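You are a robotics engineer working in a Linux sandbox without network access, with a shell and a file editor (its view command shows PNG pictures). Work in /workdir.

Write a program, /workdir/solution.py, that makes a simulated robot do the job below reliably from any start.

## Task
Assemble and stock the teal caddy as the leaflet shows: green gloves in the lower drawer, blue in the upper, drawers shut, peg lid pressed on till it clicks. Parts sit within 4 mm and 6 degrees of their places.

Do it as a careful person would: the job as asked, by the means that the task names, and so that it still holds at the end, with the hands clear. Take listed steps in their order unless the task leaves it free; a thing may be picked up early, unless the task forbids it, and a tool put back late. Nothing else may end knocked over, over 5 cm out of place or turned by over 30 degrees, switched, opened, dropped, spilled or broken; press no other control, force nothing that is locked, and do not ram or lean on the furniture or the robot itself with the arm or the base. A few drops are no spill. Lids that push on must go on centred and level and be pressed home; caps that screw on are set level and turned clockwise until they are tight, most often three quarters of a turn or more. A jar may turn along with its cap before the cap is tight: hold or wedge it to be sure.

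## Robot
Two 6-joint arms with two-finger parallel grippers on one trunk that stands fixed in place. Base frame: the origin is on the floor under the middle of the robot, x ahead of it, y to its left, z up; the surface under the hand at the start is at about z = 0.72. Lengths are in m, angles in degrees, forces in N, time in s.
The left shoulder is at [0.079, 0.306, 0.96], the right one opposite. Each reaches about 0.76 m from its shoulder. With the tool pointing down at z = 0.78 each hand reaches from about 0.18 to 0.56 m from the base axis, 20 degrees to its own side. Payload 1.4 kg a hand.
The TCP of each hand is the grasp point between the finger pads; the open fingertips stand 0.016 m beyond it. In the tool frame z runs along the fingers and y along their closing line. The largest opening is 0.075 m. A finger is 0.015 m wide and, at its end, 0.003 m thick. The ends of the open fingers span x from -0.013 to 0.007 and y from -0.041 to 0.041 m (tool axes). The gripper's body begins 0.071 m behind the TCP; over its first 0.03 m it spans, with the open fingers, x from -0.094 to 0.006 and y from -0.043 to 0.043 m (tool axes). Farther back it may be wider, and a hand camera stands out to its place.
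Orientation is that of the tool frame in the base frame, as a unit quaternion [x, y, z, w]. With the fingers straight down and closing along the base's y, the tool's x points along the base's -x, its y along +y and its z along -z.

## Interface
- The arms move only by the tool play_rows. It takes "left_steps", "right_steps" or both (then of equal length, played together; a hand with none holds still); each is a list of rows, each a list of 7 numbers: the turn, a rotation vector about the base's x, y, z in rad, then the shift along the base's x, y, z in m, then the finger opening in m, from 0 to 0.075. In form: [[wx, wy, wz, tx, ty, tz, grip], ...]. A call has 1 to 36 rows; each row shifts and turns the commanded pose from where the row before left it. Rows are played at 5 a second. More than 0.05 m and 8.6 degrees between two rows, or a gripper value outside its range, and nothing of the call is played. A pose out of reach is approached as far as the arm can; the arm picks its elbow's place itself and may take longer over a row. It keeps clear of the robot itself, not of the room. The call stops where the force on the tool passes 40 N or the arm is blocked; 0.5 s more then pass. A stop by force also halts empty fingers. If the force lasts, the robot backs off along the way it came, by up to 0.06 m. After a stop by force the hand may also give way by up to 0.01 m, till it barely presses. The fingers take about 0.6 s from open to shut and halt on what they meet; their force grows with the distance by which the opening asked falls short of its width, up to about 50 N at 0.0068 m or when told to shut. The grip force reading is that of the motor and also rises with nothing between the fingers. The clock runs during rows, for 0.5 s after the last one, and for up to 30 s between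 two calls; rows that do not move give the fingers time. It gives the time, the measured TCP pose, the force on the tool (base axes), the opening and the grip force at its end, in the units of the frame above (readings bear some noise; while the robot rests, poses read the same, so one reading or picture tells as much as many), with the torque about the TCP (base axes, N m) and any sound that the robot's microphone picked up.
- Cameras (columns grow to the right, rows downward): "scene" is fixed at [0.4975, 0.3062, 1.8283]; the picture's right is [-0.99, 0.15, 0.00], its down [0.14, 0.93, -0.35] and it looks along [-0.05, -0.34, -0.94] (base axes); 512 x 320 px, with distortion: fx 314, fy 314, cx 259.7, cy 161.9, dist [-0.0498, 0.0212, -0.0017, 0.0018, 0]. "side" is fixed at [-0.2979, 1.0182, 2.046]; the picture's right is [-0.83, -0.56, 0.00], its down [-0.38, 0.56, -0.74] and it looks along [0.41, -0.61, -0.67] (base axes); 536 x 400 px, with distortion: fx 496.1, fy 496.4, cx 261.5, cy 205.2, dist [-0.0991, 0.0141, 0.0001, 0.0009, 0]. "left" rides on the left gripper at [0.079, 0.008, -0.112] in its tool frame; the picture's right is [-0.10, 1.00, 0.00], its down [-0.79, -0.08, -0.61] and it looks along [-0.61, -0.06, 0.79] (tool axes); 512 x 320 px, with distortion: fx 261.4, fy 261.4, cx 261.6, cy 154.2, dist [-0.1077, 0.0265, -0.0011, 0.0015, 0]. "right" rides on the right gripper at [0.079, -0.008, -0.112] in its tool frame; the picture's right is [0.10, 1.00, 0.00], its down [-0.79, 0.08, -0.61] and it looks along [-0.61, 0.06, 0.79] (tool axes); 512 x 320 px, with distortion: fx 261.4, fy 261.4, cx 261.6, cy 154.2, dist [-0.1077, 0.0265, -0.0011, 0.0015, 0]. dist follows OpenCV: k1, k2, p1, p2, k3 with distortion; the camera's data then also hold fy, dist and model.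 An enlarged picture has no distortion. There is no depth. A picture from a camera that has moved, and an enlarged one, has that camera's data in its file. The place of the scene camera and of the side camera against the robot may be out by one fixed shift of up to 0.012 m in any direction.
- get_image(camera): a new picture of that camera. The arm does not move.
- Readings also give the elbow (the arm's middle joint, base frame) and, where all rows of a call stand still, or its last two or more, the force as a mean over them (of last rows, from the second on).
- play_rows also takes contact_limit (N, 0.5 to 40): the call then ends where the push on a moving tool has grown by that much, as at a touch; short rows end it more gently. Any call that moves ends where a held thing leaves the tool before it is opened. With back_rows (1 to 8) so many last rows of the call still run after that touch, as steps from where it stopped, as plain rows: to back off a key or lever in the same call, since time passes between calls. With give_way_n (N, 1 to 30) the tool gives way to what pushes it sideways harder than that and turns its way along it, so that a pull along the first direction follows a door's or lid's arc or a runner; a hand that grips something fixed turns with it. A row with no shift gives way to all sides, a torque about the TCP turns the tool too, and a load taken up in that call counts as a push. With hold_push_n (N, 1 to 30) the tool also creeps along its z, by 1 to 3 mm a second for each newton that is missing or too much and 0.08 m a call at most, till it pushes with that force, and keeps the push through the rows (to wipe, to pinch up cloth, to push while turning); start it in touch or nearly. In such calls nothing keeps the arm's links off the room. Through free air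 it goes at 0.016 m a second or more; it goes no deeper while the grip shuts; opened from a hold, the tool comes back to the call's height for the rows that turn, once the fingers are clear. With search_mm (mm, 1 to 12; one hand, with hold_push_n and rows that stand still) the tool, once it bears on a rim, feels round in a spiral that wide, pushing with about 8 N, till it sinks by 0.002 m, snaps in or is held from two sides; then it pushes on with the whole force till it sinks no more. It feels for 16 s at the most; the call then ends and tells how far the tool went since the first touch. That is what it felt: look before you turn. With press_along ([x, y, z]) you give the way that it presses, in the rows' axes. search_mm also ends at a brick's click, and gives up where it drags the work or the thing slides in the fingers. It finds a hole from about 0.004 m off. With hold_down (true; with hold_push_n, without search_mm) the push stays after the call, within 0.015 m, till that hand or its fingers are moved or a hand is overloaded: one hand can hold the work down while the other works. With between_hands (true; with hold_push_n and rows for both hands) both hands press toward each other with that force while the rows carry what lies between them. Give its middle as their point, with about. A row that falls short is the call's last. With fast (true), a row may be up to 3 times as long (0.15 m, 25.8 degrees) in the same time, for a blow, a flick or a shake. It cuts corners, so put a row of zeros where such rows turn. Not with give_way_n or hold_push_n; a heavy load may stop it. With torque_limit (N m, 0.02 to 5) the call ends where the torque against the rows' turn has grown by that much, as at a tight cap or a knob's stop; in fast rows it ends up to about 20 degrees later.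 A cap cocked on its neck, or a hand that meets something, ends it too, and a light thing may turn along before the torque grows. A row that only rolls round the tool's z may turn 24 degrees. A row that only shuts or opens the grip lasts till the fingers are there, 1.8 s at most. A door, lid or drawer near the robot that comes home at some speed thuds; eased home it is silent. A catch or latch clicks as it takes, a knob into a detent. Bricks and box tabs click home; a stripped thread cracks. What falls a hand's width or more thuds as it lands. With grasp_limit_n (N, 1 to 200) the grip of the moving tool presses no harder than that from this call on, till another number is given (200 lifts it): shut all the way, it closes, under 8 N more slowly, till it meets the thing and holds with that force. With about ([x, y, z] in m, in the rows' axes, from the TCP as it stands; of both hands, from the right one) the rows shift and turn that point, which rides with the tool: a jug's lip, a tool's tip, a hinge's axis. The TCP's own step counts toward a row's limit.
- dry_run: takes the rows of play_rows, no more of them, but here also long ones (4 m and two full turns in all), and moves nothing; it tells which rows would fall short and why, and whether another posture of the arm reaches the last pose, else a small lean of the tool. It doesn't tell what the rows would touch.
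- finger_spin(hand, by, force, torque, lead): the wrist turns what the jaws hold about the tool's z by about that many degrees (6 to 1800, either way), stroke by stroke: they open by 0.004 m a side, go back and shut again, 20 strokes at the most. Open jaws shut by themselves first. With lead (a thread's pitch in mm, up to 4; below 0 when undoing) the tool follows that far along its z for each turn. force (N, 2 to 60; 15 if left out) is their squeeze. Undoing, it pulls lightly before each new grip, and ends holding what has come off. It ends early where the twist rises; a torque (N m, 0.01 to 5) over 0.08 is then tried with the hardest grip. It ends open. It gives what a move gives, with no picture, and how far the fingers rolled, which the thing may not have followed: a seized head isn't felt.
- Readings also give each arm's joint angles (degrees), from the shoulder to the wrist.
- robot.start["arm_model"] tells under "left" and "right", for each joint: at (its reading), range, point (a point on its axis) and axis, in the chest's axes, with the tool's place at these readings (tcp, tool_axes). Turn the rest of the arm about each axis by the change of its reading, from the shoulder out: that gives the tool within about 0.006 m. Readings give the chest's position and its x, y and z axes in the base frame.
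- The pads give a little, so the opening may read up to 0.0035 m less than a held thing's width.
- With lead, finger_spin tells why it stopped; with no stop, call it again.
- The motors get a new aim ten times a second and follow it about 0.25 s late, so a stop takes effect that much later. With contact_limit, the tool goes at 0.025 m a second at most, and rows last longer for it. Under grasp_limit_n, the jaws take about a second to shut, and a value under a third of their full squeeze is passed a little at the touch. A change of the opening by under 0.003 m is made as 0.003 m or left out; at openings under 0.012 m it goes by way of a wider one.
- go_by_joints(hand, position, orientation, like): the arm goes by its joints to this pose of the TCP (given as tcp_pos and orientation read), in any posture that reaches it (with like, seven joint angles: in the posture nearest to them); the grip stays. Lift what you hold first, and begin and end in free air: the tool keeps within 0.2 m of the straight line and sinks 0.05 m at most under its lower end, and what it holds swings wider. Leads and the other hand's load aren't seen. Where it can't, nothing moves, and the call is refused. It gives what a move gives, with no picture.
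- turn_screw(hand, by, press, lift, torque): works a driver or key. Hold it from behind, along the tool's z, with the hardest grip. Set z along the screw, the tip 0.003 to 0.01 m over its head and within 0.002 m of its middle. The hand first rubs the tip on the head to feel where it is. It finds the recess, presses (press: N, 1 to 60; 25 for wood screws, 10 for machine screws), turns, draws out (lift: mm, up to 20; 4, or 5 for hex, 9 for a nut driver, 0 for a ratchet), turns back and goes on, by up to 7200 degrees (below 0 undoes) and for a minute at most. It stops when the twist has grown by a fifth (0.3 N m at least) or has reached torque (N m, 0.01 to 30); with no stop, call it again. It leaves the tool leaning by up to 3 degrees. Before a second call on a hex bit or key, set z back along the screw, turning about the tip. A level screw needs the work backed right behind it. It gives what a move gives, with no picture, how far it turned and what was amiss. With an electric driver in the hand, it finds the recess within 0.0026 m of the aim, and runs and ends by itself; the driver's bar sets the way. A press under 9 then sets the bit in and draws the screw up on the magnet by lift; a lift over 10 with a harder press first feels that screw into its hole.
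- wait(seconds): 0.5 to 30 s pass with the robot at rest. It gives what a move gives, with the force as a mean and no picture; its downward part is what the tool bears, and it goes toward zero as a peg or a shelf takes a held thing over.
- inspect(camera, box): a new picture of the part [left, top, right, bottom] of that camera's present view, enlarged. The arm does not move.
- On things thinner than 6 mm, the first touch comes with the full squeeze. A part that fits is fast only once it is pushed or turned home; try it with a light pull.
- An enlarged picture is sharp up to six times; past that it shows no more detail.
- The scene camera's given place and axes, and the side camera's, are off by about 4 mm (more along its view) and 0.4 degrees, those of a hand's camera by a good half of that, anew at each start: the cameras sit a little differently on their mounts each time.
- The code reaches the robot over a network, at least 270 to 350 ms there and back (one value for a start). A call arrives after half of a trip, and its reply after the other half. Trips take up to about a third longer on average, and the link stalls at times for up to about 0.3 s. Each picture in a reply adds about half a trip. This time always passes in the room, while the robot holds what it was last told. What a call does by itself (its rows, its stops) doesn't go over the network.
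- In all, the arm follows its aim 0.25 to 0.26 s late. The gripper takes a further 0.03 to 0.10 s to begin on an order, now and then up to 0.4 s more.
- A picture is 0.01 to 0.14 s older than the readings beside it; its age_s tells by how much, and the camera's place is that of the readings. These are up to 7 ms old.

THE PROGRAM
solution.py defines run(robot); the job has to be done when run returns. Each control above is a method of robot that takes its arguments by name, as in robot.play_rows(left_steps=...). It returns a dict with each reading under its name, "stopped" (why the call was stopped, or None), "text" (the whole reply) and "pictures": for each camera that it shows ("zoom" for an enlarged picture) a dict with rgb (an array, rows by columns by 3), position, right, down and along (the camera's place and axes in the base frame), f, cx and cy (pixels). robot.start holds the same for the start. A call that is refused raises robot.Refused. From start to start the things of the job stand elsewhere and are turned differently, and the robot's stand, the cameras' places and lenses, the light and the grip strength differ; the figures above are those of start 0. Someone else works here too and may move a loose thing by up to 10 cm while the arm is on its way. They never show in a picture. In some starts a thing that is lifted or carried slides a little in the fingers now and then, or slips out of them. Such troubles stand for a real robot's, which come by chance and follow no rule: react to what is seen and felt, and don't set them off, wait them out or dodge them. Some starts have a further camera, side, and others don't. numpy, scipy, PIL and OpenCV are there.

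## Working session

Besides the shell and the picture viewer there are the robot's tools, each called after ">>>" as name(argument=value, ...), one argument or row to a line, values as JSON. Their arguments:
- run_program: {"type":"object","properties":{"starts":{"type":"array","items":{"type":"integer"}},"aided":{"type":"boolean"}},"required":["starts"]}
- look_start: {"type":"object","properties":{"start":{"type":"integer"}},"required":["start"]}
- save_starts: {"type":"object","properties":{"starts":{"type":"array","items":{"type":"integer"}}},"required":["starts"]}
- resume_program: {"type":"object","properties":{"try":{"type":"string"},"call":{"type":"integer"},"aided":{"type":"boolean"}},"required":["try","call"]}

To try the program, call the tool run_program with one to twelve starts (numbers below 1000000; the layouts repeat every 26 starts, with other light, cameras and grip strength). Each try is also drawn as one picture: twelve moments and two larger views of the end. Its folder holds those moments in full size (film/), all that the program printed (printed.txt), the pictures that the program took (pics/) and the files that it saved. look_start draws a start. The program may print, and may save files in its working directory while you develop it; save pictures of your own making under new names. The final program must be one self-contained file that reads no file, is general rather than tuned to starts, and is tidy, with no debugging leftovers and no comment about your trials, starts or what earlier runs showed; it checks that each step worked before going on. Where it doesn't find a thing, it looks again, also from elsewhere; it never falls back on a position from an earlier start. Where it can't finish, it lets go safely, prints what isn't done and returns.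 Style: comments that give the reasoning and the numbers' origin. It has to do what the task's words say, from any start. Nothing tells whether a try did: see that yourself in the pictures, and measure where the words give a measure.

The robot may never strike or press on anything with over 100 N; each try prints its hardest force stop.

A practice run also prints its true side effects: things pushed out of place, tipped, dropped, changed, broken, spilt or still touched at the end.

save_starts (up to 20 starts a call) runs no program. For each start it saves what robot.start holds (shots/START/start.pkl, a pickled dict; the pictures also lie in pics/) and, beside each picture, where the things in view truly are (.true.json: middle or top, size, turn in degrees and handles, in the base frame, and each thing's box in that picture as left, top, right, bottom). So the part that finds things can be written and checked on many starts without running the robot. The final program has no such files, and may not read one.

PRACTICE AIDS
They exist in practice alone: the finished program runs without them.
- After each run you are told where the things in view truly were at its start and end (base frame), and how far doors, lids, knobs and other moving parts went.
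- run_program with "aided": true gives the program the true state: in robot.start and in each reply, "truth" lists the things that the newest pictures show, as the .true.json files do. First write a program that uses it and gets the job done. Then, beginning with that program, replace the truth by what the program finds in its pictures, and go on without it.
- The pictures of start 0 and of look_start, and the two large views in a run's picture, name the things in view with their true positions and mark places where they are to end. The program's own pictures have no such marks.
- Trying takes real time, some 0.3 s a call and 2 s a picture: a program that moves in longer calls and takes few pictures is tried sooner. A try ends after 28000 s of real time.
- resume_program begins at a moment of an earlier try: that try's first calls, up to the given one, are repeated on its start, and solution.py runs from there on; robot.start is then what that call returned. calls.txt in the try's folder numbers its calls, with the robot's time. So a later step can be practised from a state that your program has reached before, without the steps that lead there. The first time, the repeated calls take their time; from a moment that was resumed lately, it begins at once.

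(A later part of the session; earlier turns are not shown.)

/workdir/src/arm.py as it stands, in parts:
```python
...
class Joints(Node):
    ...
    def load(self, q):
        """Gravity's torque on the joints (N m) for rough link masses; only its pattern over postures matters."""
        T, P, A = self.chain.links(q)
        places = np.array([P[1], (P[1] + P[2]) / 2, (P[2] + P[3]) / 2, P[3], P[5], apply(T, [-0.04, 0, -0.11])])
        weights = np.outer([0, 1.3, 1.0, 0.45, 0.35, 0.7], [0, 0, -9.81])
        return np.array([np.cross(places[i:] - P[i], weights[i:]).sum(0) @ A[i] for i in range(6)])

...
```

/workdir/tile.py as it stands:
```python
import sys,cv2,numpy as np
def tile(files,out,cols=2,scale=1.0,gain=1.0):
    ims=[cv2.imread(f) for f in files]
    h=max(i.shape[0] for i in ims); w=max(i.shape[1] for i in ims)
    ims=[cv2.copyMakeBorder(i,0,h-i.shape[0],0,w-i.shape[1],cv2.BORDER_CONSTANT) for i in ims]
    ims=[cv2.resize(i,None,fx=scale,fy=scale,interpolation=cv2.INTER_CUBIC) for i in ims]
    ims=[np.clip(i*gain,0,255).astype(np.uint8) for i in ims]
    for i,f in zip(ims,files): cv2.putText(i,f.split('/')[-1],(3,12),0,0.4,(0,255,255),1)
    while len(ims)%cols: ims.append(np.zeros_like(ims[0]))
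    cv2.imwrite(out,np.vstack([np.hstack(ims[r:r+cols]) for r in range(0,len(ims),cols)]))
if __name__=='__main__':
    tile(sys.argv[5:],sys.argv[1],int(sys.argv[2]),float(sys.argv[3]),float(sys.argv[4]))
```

```bash
cd /workdir && cat src/plan.py dev.py /tmp/find.py; cat solution.py | head -80
```

```text
# ---------------------------------------------------------------- room for the hand, and choice of grasp

class Relief:
    """The height of everything on the tray in 1 mm cells, also grown by several gaps.

    A pose that clears it can be reached and left straight from above.
    """

    GAPS = (0, 2, 4, 7, 14)

    def __init__(self, things, tray):
        self.origin, self.shape = tray.world()[:2, 3] - (0.45, 0.65), (900, 1300)
        self.height = np.full(self.shape, TRAY_Z, np.float32)
        for T, solids in [(tray.world(), SHAPES['beyond'])] + [(t.world(), t.solids) for t in things]:
            for s in solids:
                self.add(T, s)
        self.grown = {}

    def add(self, T, solid):
        V = apply(T, solid.corners)
        cells = np.clip(np.round((V[:, :2] - self.origin) * 1000), 0, np.array(self.shape) - 1).astype(np.int32)
        low = cells.min(0)
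        mask = np.zeros(cells.max(0) - low + 1, np.uint8)
        cv2.fillConvexPoly(mask, cv2.convexHull(np.ascontiguousarray((cells - low)[:, ::-1])), 1)
        ij = np.argwhere(mask) + low
        N = solid.normals @ T[:3, :3].T
        offsets, up = solid.offsets + N @ T[:3, 3], N[:, 2] > 0.3
        z = ((offsets[up] - (ij / 1000 + self.origin) @ N[up, :2].T) / N[up, 2]).min(1, initial=V[:, 2].max())
        self.height[tuple(ij.T)] = np.maximum(self.height[tuple(ij.T)], z)

    def rise(self, poses, points, gap):
        """How far each pose of these points has to rise to keep this gap (mm); below 0 where it has more."""
        if gap not in self.grown:
            disc = cv2.getStructuringElement(cv2.MORPH_ELLIPSE, (2 * gap + 1,) * 2)
            self.grown[gap] = cv2.dilate(self.height, disc) + np.float32(gap / 1000)
        poses, points, rises = np.array(poses, np.float32), points.astype(np.float32), [np.zeros(0)]
        for first in range(0, len(poses), 100):
            T = poses[first:first + 100]
            X = T[:, :3, :3] @ points.T + T[:, :3, 3:]
            i, j = (np.clip(((X[:, k] - np.float32(self.origin[k])) * 1000 + 0.5).astype(np.int32), 0, self.shape[k] - 1)
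                    for k in (0, 1))
            rises.append((self.grown[gap][i, j] - X[:, 2]).max(1))
        return np.concatenate(rises)

    def room(self, poses, points):
        """A mark for the gap that each pose keeps: below 0 where it collides, 1 from 7 mm on."""
        marks, left = np.full(len(poses), -1.0), np.arange(len(poses))
        for gap, mark in zip(self.GAPS, (0.1, 0.55, 0.9, 1.0)):
            left = left[self.rise(poses[left], points, gap) < 0]
            marks[left] = mark
        return marks


def pinches(width, azimuths, tilts, places, cost=lambda *place: 0.0):
    """Grasps of an upright part: the tool's pose in the part's frame, the width (m) and a cost.

    The places are the TCP's (forward, up) in mm. A steep tool sees more, so lean costs a little.
    """
    return [(turn(z=azimuth) @ shift(x, 0, z) @ aim(0, tilt), width / 1000, tilt / 400 + cost(x, z))
            for azimuth in azimuths for tilt in tilts for x, z in places]


ALL_ROUND, EITHER_END, TILTS = range(0, 360, 10), (0, 180), range(10, 61, 5)
GRASPS = dict(
    long=pinches(4, EITHER_END, TILTS, [(x, 55) for x in range(-60, 1, 10)], lambda x, z: abs(x) / 500),
    short=pinches(4, EITHER_END, TILTS, [(x, 42) for x in range(-25, 6, 10)], lambda x, z: abs(x + 5) / 300),
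    drawer=pinches(9.4, [0], range(25, 51, 5), itertools.product((-90, -92, -94), (26, 30)), lambda x, z: (z - x) / 100),
    green=pinches(55, EITHER_END, TILTS, itertools.product((-45, -35, -25), (18, 22)), lambda x, z: (z - x) / 500),
    lid=pinches(22, ALL_ROUND, TILTS, [(0, 33)]),
    tape=pinches(49, ALL_ROUND, TILTS, [(0, 19)]),
    red=pinches(56, EITHER_END, TILTS, [(-3, 68), (-3, 74)], lambda x, z: z / 200),
    pink=pinches(22, ALL_ROUND, TILTS, [(0, 106)]),
    brown=pinches(18, ALL_ROUND, TILTS, [(0, 74)]),
    yellow=pinches(39, ALL_ROUND, TILTS, [(0, 74)]),
    purple=pinches(35, ALL_ROUND, TILTS, [(0, 68)]),
    caddy=[(shift(0, 26.5, 0) @ G, width, cost) for G, width, cost in
           pinches(3, [0], TILTS, [(x, 96) for x in range(-60, 1, 15)], lambda x, z: abs(x) / 300)])
GRASPS['blue'] = GRASPS['green']


def approach_opening(width):
    """9 mm to spare on either side, as far as the hand opens."""
    return min(width + 0.018, Arm.OPEN)


def worth(*marks):
    """The worst mark decides; the others break ties."""
    return np.min(marks, 0) + 0.1 * np.sum(marks, 0)


class Choice:
    """The grasps by which one arm can pick a part up where it is now."""

    def __init__(self, arm, part, relief):
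        self.arm = arm
        G, widths, costs = (np.array(column) for column in zip(*GRASPS[part.kind]))
        picks = part.world() @ G
        marks = np.minimum(arm.ease(picks), arm.ease(shift(0, 0, 60) @ picks))
        rooms = np.full(len(G), -1.0)
        for width in set(widths):
            i = np.flatnonzero((marks > 0) & (widths == width))
            rooms[i] = relief.room(picks[i], arm.skin(approach_opening(width)))
        good = rooms > 0
        self.grasps, self.widths, self.costs = G[good], widths[good], costs[good] - costs.min()
        self.eases, self.rooms = marks[good], rooms[good]

    def placings(self, ways):
        """For each way (poses that the part goes through) and each grasp: the tool's poses, and the ease of the worst."""
        tools = np.array(ways)[:, None] @ self.grasps[None, :, None]
        return tools, self.arm.ease(tools).reshape(tools.shape[:3]).min(2)

    def best(self, ways, costs, relief):
        """The best pair of way and grasp, as (worth, arm, way's index, grasp, width)."""
        best = (-9.0, None, None, None, None)
        if not len(self.grasps):
            return best
        tools, eases = self.placings(ways)
        costs = np.add.outer(costs, self.costs)
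        hoped = worth(*np.broadcast_arrays(eases, self.eases, self.rooms, 1.0)) - costs
        for k in np.argsort(-hoped, None)[:3000]:
            i, j = np.unravel_index(k, hoped.shape)
            if hoped[i, j] <= best[0]:
                break
            room = relief.room(tools[i, j, -1:], self.arm.skin(self.widths[j] + 0.004))[0]
            value = worth(eases[i, j], self.eases[j], self.rooms[j], room) - costs[i, j]
            if min(room, eases[i, j]) > 0 and value > best[0]:
                best = (value, self.arm, i, self.grasps[j], self.widths[j])
        return best
import sys,os,json,glob,pickle,time
def load_src(*names):
    ns={}
    for n in names: exec(compile(open(f'/workdir/src/{n}.py').read(),n+'.py','exec'),ns)
    return ns
import numpy as np, cv2
np.set_printoptions(precision=2, suppress=True, linewidth=200)
def loadpic(f):
    d=json.load(open(f[:-4]+'.json')); d['rgb']=cv2.imread(f)[:,:,::-1].copy(); return d
def draw(ns,pic,things,scene,scale=2,gain=1.3,spacing=4):
    im=cv2.resize(np.clip(pic.rgb[:,:,::-1]*gain,0,255).astype(np.uint8),None,fx=scale,fy=scale,interpolation=cv2.INTER_CUBIC)
    for t in things:
        o=ns['Outline'](pic,t,scene,spacing)
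        if not len(o.points): continue
        o.measure(3); gap,w=o.match(2.0)
        for (u,v),wi,s in zip((o.uv+0.5)*scale-0.5,w,o.clear):
            cv2.circle(im,(int(round(u)),int(round(v))),0 if scale<2 else 1,(0,255,0) if wi>0.25 else ((0,0,255) if s else (255,0,255)),-1)
    return im
def montage(ims,out,cols=2):
    h=max(i.shape[0] for i in ims); w=max(i.shape[1] for i in ims)
    ims=[cv2.copyMakeBorder(i,0,h-i.shape[0],0,w-i.shape[1],cv2.BORDER_CONSTANT) for i in ims]
    while len(ims)%cols: ims.append(np.zeros_like(ims[0]))
    cv2.imwrite(out,np.vstack([np.hstack(ims[r:r+cols]) for r in range(0,len(ims),cols)]))
def plot(series,w=320,h=200,title='',xy=False):
    im=np.full((h,w,3),255,np.uint8); cols=[(200,0,0),(0,0,220),(0,150,0),(0,140,200),(150,0,150),(0,0,0)]
    S=[np.asarray(s,float) if xy else np.c_[np.arange(len(s)),s] for s in series]; A=np.vstack(S); lo,hi=A.min(0),A.max(0); hi=np.maximum(hi,lo+1e-9)
    f=lambda P:np.c_[8+(P[:,0]-lo[0])/(hi[0]-lo[0])*(w-16),h-8-(P[:,1]-lo[1])/(hi[1]-lo[1])*(h-28)].round().astype(np.int32)
    z=f(np.zeros((1,2)))[0]; cv2.line(im,(0,int(z[1])),(w,int(z[1])),(200,200,200)); cv2.line(im,(int(z[0]),0),(int(z[0]),h),(200,200,200))
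    for s,c in zip(S,cols):
        P=f(s)
        if not xy: cv2.polylines(im,[P],False,c,1,cv2.LINE_AA)
        for p in P: cv2.circle(im,tuple(map(int,p)),2,c,-1)
    cv2.putText(im,f'{title} x[{lo[0]:.2f},{hi[0]:.2f}] y[{lo[1]:.2f},{hi[1]:.2f}]',(2,12),0,.4,(0,0,0)); return im
import sys; sys.path.insert(0,'/workdir')
from dev import *
ns=load_src('kin','shapes','vision','belief'); globals().update(ns)
def grid(T,x,y,step):
    g=np.array(np.meshgrid(np.arange(-x,x,step),np.arange(-y,y,step),[0])).reshape(3,-1).T/1000
    return apply(T,g)
ims=[]
for s in (0,3,10):
    B=Belief(); d=loadpic(f'runs/010_start{s}/pics/002_scene.png'); z=loadpic(f'runs/010_start{s}/pics/003_zoom.png')
    cam=B.add(Node(camera_pose(d)),spreads(8,.4)); p=Picture(d,cam); scene=[]
    for name,yaws in [('tray',range(-30,31,2)),('caddy',range(0,360,4)),('drawer',range(0,360,6)),('drawer',range(0,360,6)),('lid',range(0,180,6)),('long',range(0,180,4)),('green',range(0,180,8)),('blue',range(0,180,8)),('red',range(0,180,12)),('tape',[0]),('pink',[0]),('yellow',[0]),('purple',[0]),('brown',[0])]+[('short',range(0,180,8))]*3:
        t0=time.time()
        th=B.add(Node(np.eye(4),None,SHAPES[name]),spreads(1,1))
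        places=grid(pose(None,[.55,0,TRAY_Z]),200,300,4) if name=='tray' else grid(scene[0].world(),185,385,4)
        for o in scene[1:]:
            V=np.vstack([s_.corners for s_ in o.solids]); L=apply(inv(o.world()),places); places=places[~((L>V.min(0)-.008)&(L<V.max(0)+.008))[:,:2].all(1)]
        C=candidates(p,th,scene[:1],places,[turn(z=y) for y in yaws]); t1=time.time()
        sv=B.save(); res=[]
        for T in C:
            B.restore(sv); B.put(th,T,None,spreads([6,6,.2],[.1,.1,6])); h=B.fit(p,[th],scene,(5,3)); res.append((support(h.get(th,[])),len(h.get(th,[])),B.save(),th.local))
        if not res: print(name,'none'); continue
        b=max(res,key=lambda r:r[0]); B.restore(b[2]); scene.append(th)
        print(s,name,th.local[:2,3]*1000-(scene[0].local[:2,3]*1000+[90,-205]),round(heading(th.local),1),b[1],[round(r[0],2) for r in res],'%.1f %.1f'%(t1-t0,time.time()-t1))
        if name=='tray': p=Picture(z,cam)
    ims.append(draw(ns,p,scene,scene,2))
montage(ims,'v/a.png',2)
"""Assembles and stocks the teal caddy, in the order of its leaflet.

The arms are soft and their readings are degrees off, while the parts fit with half a millimetre to spare.
So everything rests on pictures: each thing has a solid model whose edges are fitted to them, and one
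Gaussian belief holds the places of the things together with the errors of the arms and the cameras.
Shapes are given in mm and all else in m; the shapes were measured in enlarged pictures.
"""
import itertools
import math

import cv2
import numpy as np
from scipy.spatial.transform import Rotation


# ---------------------------------------------------------------- rigid motions and the arm's geometry

def rot(v):
    return cv2.Rodrigues(np.asarray(v, float).reshape(3, 1))[0]


def rotvec(R):
    return Rotation.from_matrix(R).as_rotvec()


def pose(R=None, p=(0, 0, 0)):
    T = np.eye(4)
    if R is not None:
        T[:3, :3] = R
    T[:3, 3] = p
    return T


def shift(x, y, z):
    """A pure shift, given in mm."""
    return pose(None, (x / 1000, y / 1000, z / 1000))


def turn(x=0.0, y=0.0, z=0.0):
    """A pure turn, given as a rotation vector in degrees."""
    return pose(rot(np.radians([x, y, z])))


def inv(T):
    return pose(T[:3, :3].T, -T[:3, :3].T @ T[:3, 3])


def apply(T, X):
    return np.asarray(X, float) @ T[:3, :3].T + T[:3, 3]


def nudged(T, twist):
    return T @ pose(rot(twist[3:]), twist[:3])


def twist_between(A, B):
    """The shift and turn, in A's axes, that take A to B."""
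    D = inv(A) @ B
    return np.r_[D[:3, 3], rotvec(D[:3, :3])]


def apart(A, B):
    """How far two poses are from each other, in mm and degrees."""
    twist = twist_between(A, B)
    return 1000 * np.linalg.norm(twist[:3]), math.degrees(np.linalg.norm(twist[3:]))


def adjoint(T):
    """Takes a twist in T's own axes to one about the base's origin."""
    A = np.zeros((6, 6))
    A[:3, :3] = A[3:, 3:] = T[:3, :3]
    A[:3, 3:] = np.cross(T[:3, 3], T[:3, :3].T).T
    return A


def heading(T):
    return math.degrees(math.atan2(T[1, 0], T[0, 0]))


def aim(azimuth, tilt, roll=0.0):
```

View /workdir/start0/pics/000_scene.png

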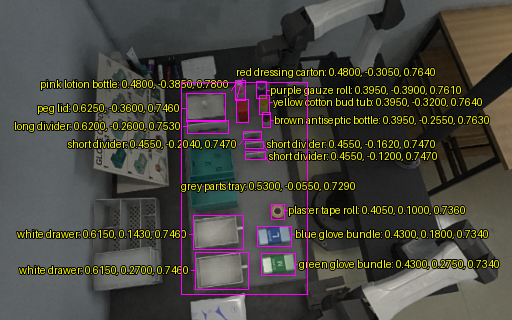

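```bash
cd /workdir && ls runs runs/010_start0 runs/010_start0/pics runs/006_start12/pics shots/0 shots/0/pics 2>/dev/null | head -120; cat src/exp6.py; python3 -c "
import json,glob
f=glob.glob('shots/0/**/*scene*.true.json',recursive=True)[0]
print(json.dumps(json.load(open(f)))[:3000])"
```

```text
runs:
003_start2
004_start0
004_start3
005_start10
006_start12
007_start12
008_start12
008_start14
008_start21
009_start14
009_start21
010_start0
010_start10
010_start19
010_start2
010_start3
010_start7
011_start12

runs/006_start12/pics:
000_left.json
000_left.png
000_right.json
000_right.png
000_scene.json
000_scene.png
000_side.json
000_side.png
003_right.json
003_right.png
004_zoom.json
004_zoom.png
005_zoom.json
005_zoom.png
008_right.json
008_right.png
009_zoom.json
009_zoom.png
012_right.json
012_right.png
013_zoom.json
013_zoom.png
015_right.json
015_right.png
016_zoom.json
016_zoom.png
019_right.json
019_right.png
020_zoom.json
020_zoom.png
022_right.json
022_right.png
024_zoom.json
024_zoom.png
026_right.json
026_right.png
027_zoom.json
027_zoom.png
029_right.json
029_right.png
031_zoom.json
031_zoom.png
032_zoom.json
032_zoom.png
033_zoom.json
033_zoom.png
034_zoom.json
034_zoom.png
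038_left.json
038_left.png
039_zoom.json
039_zoom.png
040_zoom.json
040_zoom.png
042_left.json
042_left.png
043_zoom.json
043_zoom.png
046_left.json
046_left.png
047_zoom.json
047_zoom.png
048_zoom.json
048_zoom.png
050_left.json
050_left.png
051_zoom.json
051_zoom.png
054_left.json
054_left.png
055_zoom.json
055_zoom.png
058_left.json
058_left.png
059_zoom.json
059_zoom.png
061_left.json
061_left.png
062_zoom.json
062_zoom.png

runs/010_start0:
calls.txt
film
film.png
log.pkl
pics
printed.txt
solution.py

runs/010_start0/pics:
000_left.json
000_left.png
000_right.json
000_right.png
000_scene.json
000_scene.png
000_side.json
000_side.png

import pickle
def read(r,h): return pose(Rotation.from_quat(r[h+'_orientation']).as_matrix(), r[h+'_tcp_pos'])
def run(robot):
    np.set_printoptions(precision=2,suppress=True)
    S=robot.start; H=('left','right'); cmd={h:read(S,h) for h in H}
    C={h:Chain(S['arm_model'][h],pose(None,S['chest position'])) for h in H}
    def play(seq):
        rows={}
        for h in H:
            rows[h+'_steps']=[]
            for T in seq[h]:
                rows[h+'_steps'].append(list(map(float,np.r_[rotvec(T[:3,:3]@cmd[h][:3,:3].T),T[:3,3]-cmd[h][:3,3],.075]))); cmd[h]=T
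        r=robot.play_rows(**rows); return {h:read(r,h) for h in H}
    def line(A,B,n):
        w=rotvec(B[:3,:3]@A[:3,:3].T); return [pose(rot(w*k/n)@A[:3,:3],A[:3,3]+(B[:3,3]-A[:3,3])*k/n) for k in range(1,n+1)]
    base={'left':pose(None,[.46,.2,.88])@aim(0,35),'right':pose(None,[.56,-.15,.88])@aim(0,35)}
    play({h:line(cmd[h],base[h],14) for h in H})
    rng=np.random.default_rng(0)
    def dith(h,T,amps):
        q=C[h].inverse(T)[0][0]; F=C[h].forward(q)
        return [T@inv(F)@C[h].forward(q+np.radians(a)*np.array([.6,1,-1,1,1,1])) for a in amps]
    for name,dz,n,amps in (('15/3',15,3,[]),('15/10',15,10,[]),('30/3',30,3,[]),('15/3 dith',15,3,[.8,-.7,.6,-.5,.4,-.3,.2,-.1,0]),('15/3 dith long',15,3,[1.2*(-1)**k*(1-k/20) for k in range(21)])):
        E={h:[] for h in H}
        for k in range(8):
            goal={h:shift(*rng.normal(0,1.5,3))@base[h] for h in H}
            R=play({h:line(cmd[h],shift(0,0,dz)@goal[h],3)+[shift(0,0,dz)@goal[h]]+line(shift(0,0,dz)@goal[h],goal[h],n)+dith(h,goal[h],amps) for h in H})
            for h in H: E[h].append(np.r_[(R[h][:3,3]-goal[h][:3,3])*1000,np.degrees(rotvec(R[h][:3,:3]@goal[h][:3,:3].T))])
        for h in H: print(name,h,'mean',np.mean(E[h],0),'sd',np.std(E[h],0))
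    for k in range(8):
        R=play({h:[cmd[h]]*3 for h in H}); print('still',[(R[h][:3,3]-cmd[h][:3,3])*1000 for h in H])
    for k in range(14):
        R=play({h:[shift(0,.5,0)@cmd[h]] for h in H}); print('creep y',[(R[h][:3,3]-base[h][:3,3])*1000 for h in H])
    for k in range(14):
        R=play({h:[shift(.7,0,0)@cmd[h]] for h in H}); print('creep x',[(R[h][:3,3]-base[h][:3,3])*1000 for h in H])
{"time_s": 0.0, "things": [{"name": "long divider", "centre": [0.62, -0.26, 0.753], "size": [0.151, 0.004, 0.058], "yaw": 0.0, "tilt": 0, "foot_top_z": [0.724, 0.782], "box": [187, 120, 228, 133]}, {"name": "short divider", "centre": [0.455, -0.12, 0.747], "size": [0.004, 0.069, 0.046], "yaw": -90.0, "tilt": 0, "foot_top_z": [0.724, 0.77], "box": [245, 151, 265, 159]}, {"name": "short divider", "centre": [0.455, -0.162, 0.747], "size": [0.004, 0.069, 0.046], "yaw": -90.0, "tilt": 0, "foot_top_z": [0.724, 0.77], "box": [245, 141, 263, 148]}, {"name": "short divider", "centre": [0.455, -0.204, 0.747], "size": [0.004, 0.069, 0.046], "yaw": -90.0, "tilt": 0, "foot_top_z": [0.724, 0.77], "box": [243, 131, 261, 139]}, {"name": "white drawer", "centre": [0.615, 0.27, 0.746], "size": [0.095, 0.166, 0.044], "yaw": -90.0, "tilt": 0, "foot_top_z": [0.724, 0.768], "box": [195, 252, 248, 289]}, {"name": "white drawer", "centre": [0.615, 0.143, 0.746], "size": [0.095, 0.166, 0.044], "yaw": -90.0, "tilt": 0, "foot_top_z": [0.724, 0.768], "box": [193, 215, 243, 249]}, {"name": "green glove bundle", "centre": [0.43, 0.275, 0.734], "size": [0.055, 0.11, 0.02], "yaw": -90.0, "tilt": 0, "foot_top_z": [0.724, 0.744], "box": [261, 253, 295, 275]}, {"name": "blue glove bundle", "centre": [0.43, 0.18, 0.734], "size": [0.055, 0.11, 0.02], "yaw": -90.0, "tilt": 0, "foot_top_z": [0.724, 0.744], "box":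 [257, 226, 291, 246]}, {"name": "plaster tape roll", "centre": [0.405, 0.1, 0.736], "size": [0.049, 0.049, 0.025], "yaw": -90.0, "tilt": 0, "foot_top_z": [0.724, 0.749], "box": [271, 204, 284, 219]}, {"name": "pink lotion bottle", "centre": [0.48, -0.385, 0.78], "size": [0.038, 0.038, 0.112], "yaw": -90.0, "tilt": 0, "foot_top_z": [0.724, 0.836], "box": [235, 80, 245, 100]}, {"name": "red dressing carton", "centre": [0.48, -0.305, 0.764], "size": [0.056, 0.036, 0.08], "yaw": -90.0, "tilt": 0, "foot_top_z": [0.724, 0.804], "box": [236, 99, 248, 122]}, {"name": "brown antiseptic bottle", "centre": [0.395, -0.255, 0.763], "size": [0.029, 0.029, 0.078], "yaw": -90.0, "tilt": 0, "foot_top_z": [0.724, 0.802], "box": [262, 112, 270, 127]}, {"name": "yellow cotton bud tub", "centre": [0.395, -0.32, 0.764], "size": [0.039, 0.039, 0.08], "yaw": -90.0, "tilt": 0, "foot_top_z": [0.724, 0.804], "box": [259, 95, 269, 114]}, {"name": "purple gauze roll", "centre": [0.395, -0.39, 0.761], "size": [0.035, 0.035, 0.075], "yaw": -90.0, "tilt": 0, "foot_top_z": [0.724, 0.799], "box": [256, 81, 266, 98]}, {"name": "peg lid", "centre": [0.625, -0.36, 0.746], "size": [0.105, 0.15, 0.045], "yaw": -90.0, "tilt": 0, "foot_top_z": [0.724, 0.769], "box": [186, 93, 225, 121]}, {"name": "grey parts tray", "centre": [0.53, -0.055, 0.729], "size": [0.78, 0.38, 0.018], "yaw": -90.0, "tilt": 0, "foot_top_z": [0.72, 0.738], "box": [181, 82, 307, 294]}]}
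```

```bash
cd /workdir && ls runs/009_start21/pics | head -50; python3 tile.py v/a.png 3 1 1.3 $(ls runs/009_start21/pics/*_right.png runs/009_start21/pics/*_left.png | sed -n 3,14p)
```

```text
000_left.json
000_left.png
000_right.json
000_right.png
000_scene.json
000_scene.png
000_side.json
000_side.png
004_right.json
004_right.png
005_zoom.json
005_zoom.png
006_zoom.json
006_zoom.png
008_right.json
008_right.png
011_right.json
011_right.png
013_right.json
013_right.png
016_right.json
016_right.png
018_right.json
018_right.png
021_right.json
021_right.png
023_right.json
023_right.png
026_right.json
026_right.png
028_right.json
028_right.png
031_right.json
031_right.png
033_right.json
033_right.png
035_right.json
035_right.png
038_right.json
038_right.png
041_right.json
041_right.png
043_right.json
043_right.png
046_right.json
046_right.png
048_right.json
048_right.png
050_right.json
050_right.png
```

View /workdir/v/a.png

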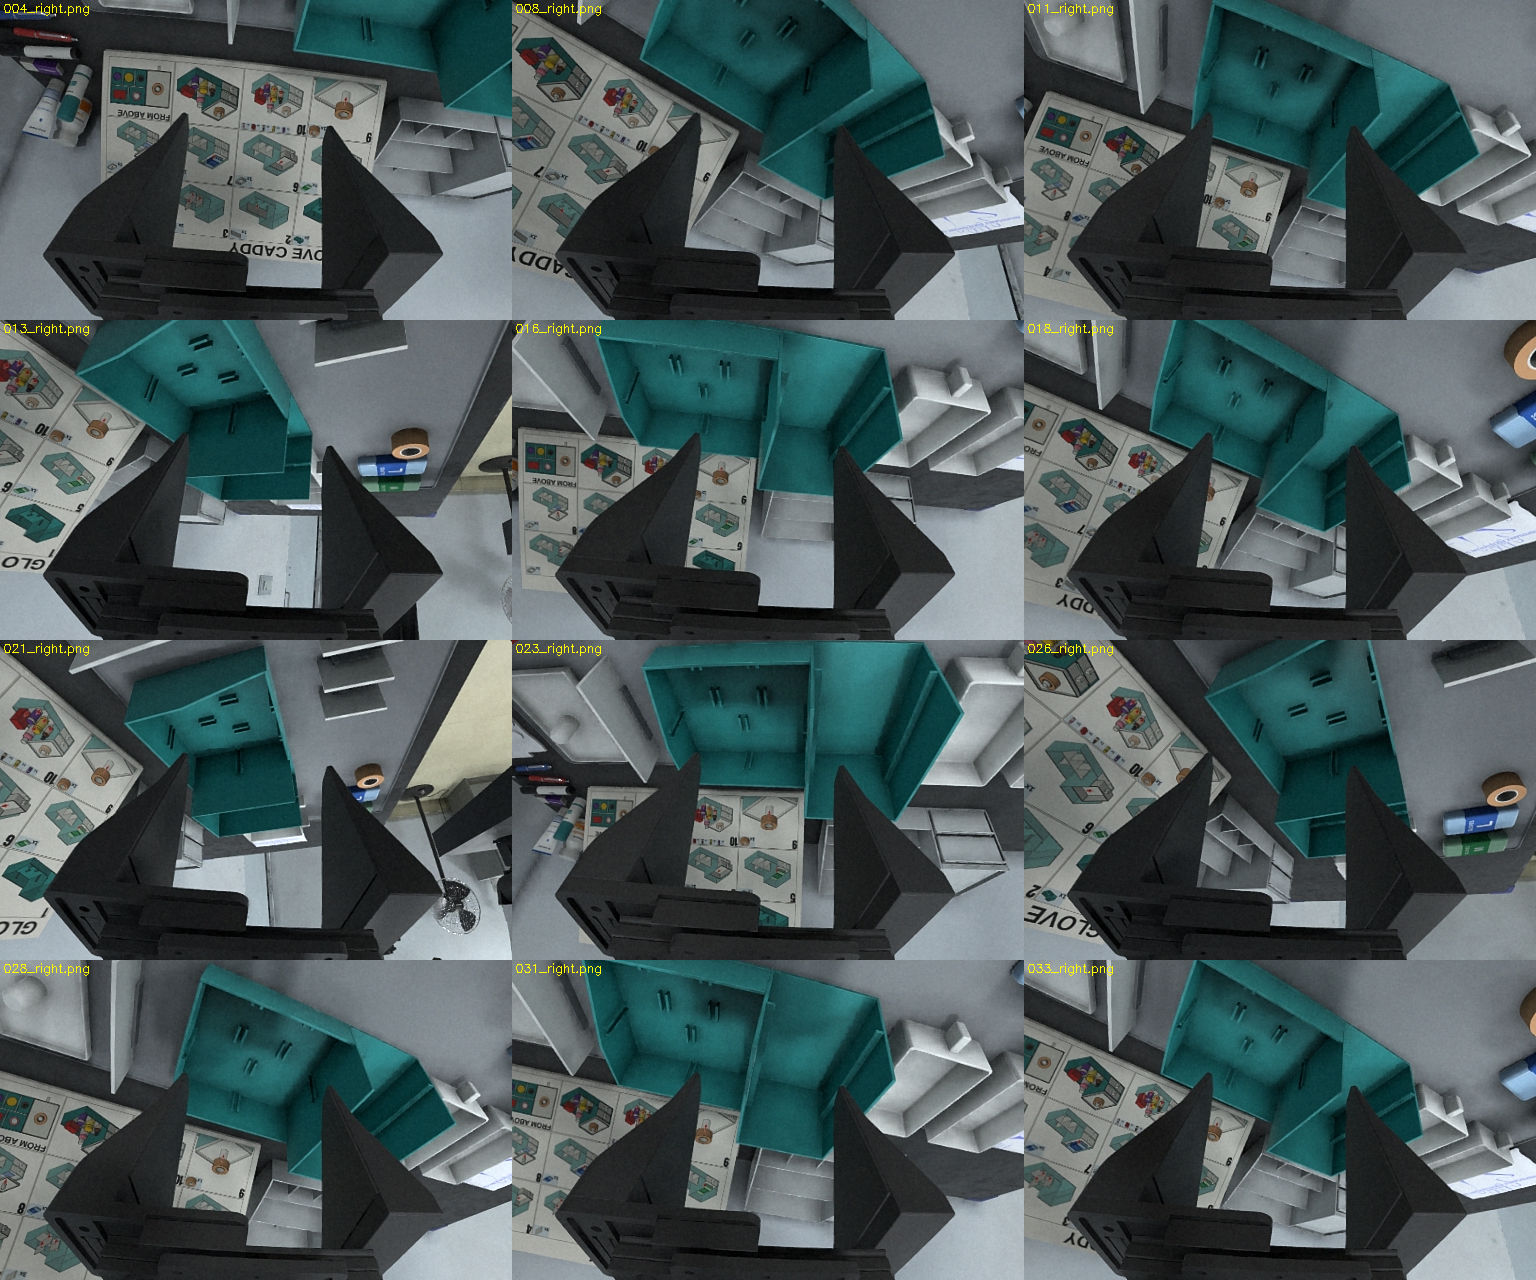

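```bash
cd /workdir && head -12 runs/010_start0/calls.txt; cat runs/010_start0/pics/003_zoom.json; echo; cat runs/010_start0/pics/002_scene.json; echo; cat runs/009_start21/pics/004_right.json; echo; tail -25 runs/009_start21/printed.txt | cut -c1-300
```

```text
1 2.1 s play_rows
2 2.5 s get_image
3 3.0 s inspect
4 6.2 s play_rows
5 7.4 s play_rows
6 10.2 s wait
7 11.6 s play_rows
8 12.8 s play_rows
9 14.1 s play_rows
10 15.3 s play_rows
11 16.5 s play_rows
12 17.8 s play_rows
{"position": [0.4975, 0.3062, 1.8283], "right": [-0.9892, 0.1463, 0.0], "down": [0.1372, 0.9277, -0.3473], "along": [-0.0508, -0.3436, -0.9377], "f": 451.5, "cx": 280.6, "cy": 121.2, "age_s": 0.045}
{"position": [0.4975, 0.3062, 1.8283], "right": [-0.9892, 0.1463, 0.0], "down": [0.1372, 0.9277, -0.3473], "along": [-0.0508, -0.3436, -0.9377], "f": 314.0, "cx": 259.7, "cy": 161.9, "fy": 314.0, "dist": [-0.0498, 0.0212, -0.0017, 0.0018, 0], "model": "radial", "age_s": 0.067}
{"position": [0.4303, -0.1794, 0.9797], "right": [-0.0811, 0.9951, -0.0573], "down": [0.2936, 0.0788, 0.9527], "along": [0.9525, 0.0604, -0.2985], "f": 261.4, "cx": 261.6, "cy": 154.2, "fy": 261.4, "dist": [-0.1077, 0.0265, -0.0011, 0.0015, 0], "model": "radial", "age_s": 0.052}
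 pos [ 450.1  170.7 1049.6] err [ 0.1  0.7 -0.4] [-0.02 -0.08  0.22] F [-2.0, 0.2, -1.1] op 0.0749 None []
 pos [374.2 -97.9 921.5] err [-1.8  2.1  1.5] [ 0.57 -0.11  0.34] F [-1.9, -1.2, -0.4] op 0.0749 None []
 pos [ 388.2 -130.6  918.3] err [-0.69  0.51 -1.7 ] [ 0.02  0.26 -0.08] F [1.0, 0.2, -0.4] op 0.0749 None []
 pos [ 419.8 -143.2  918.3] err [-0.2  0.8 -1.7] [0.   0.16 0.  ] F [0.2, 0.5, -0.9] op 0.0749 None []
 pos [ 419.3 -143.1  918.2] err [-0.7  0.9 -1.8] [0.   0.16 0.  ] F [1.4, 0.3, 0.3] op 0.0198 None []
 pos [387.9 -69.9 917.4] err [-0.99 -1.01 -2.6 ] [-0.02  0.26  0.23] F [0.3, 0.5, -0.5] op 0.0198 None []
```

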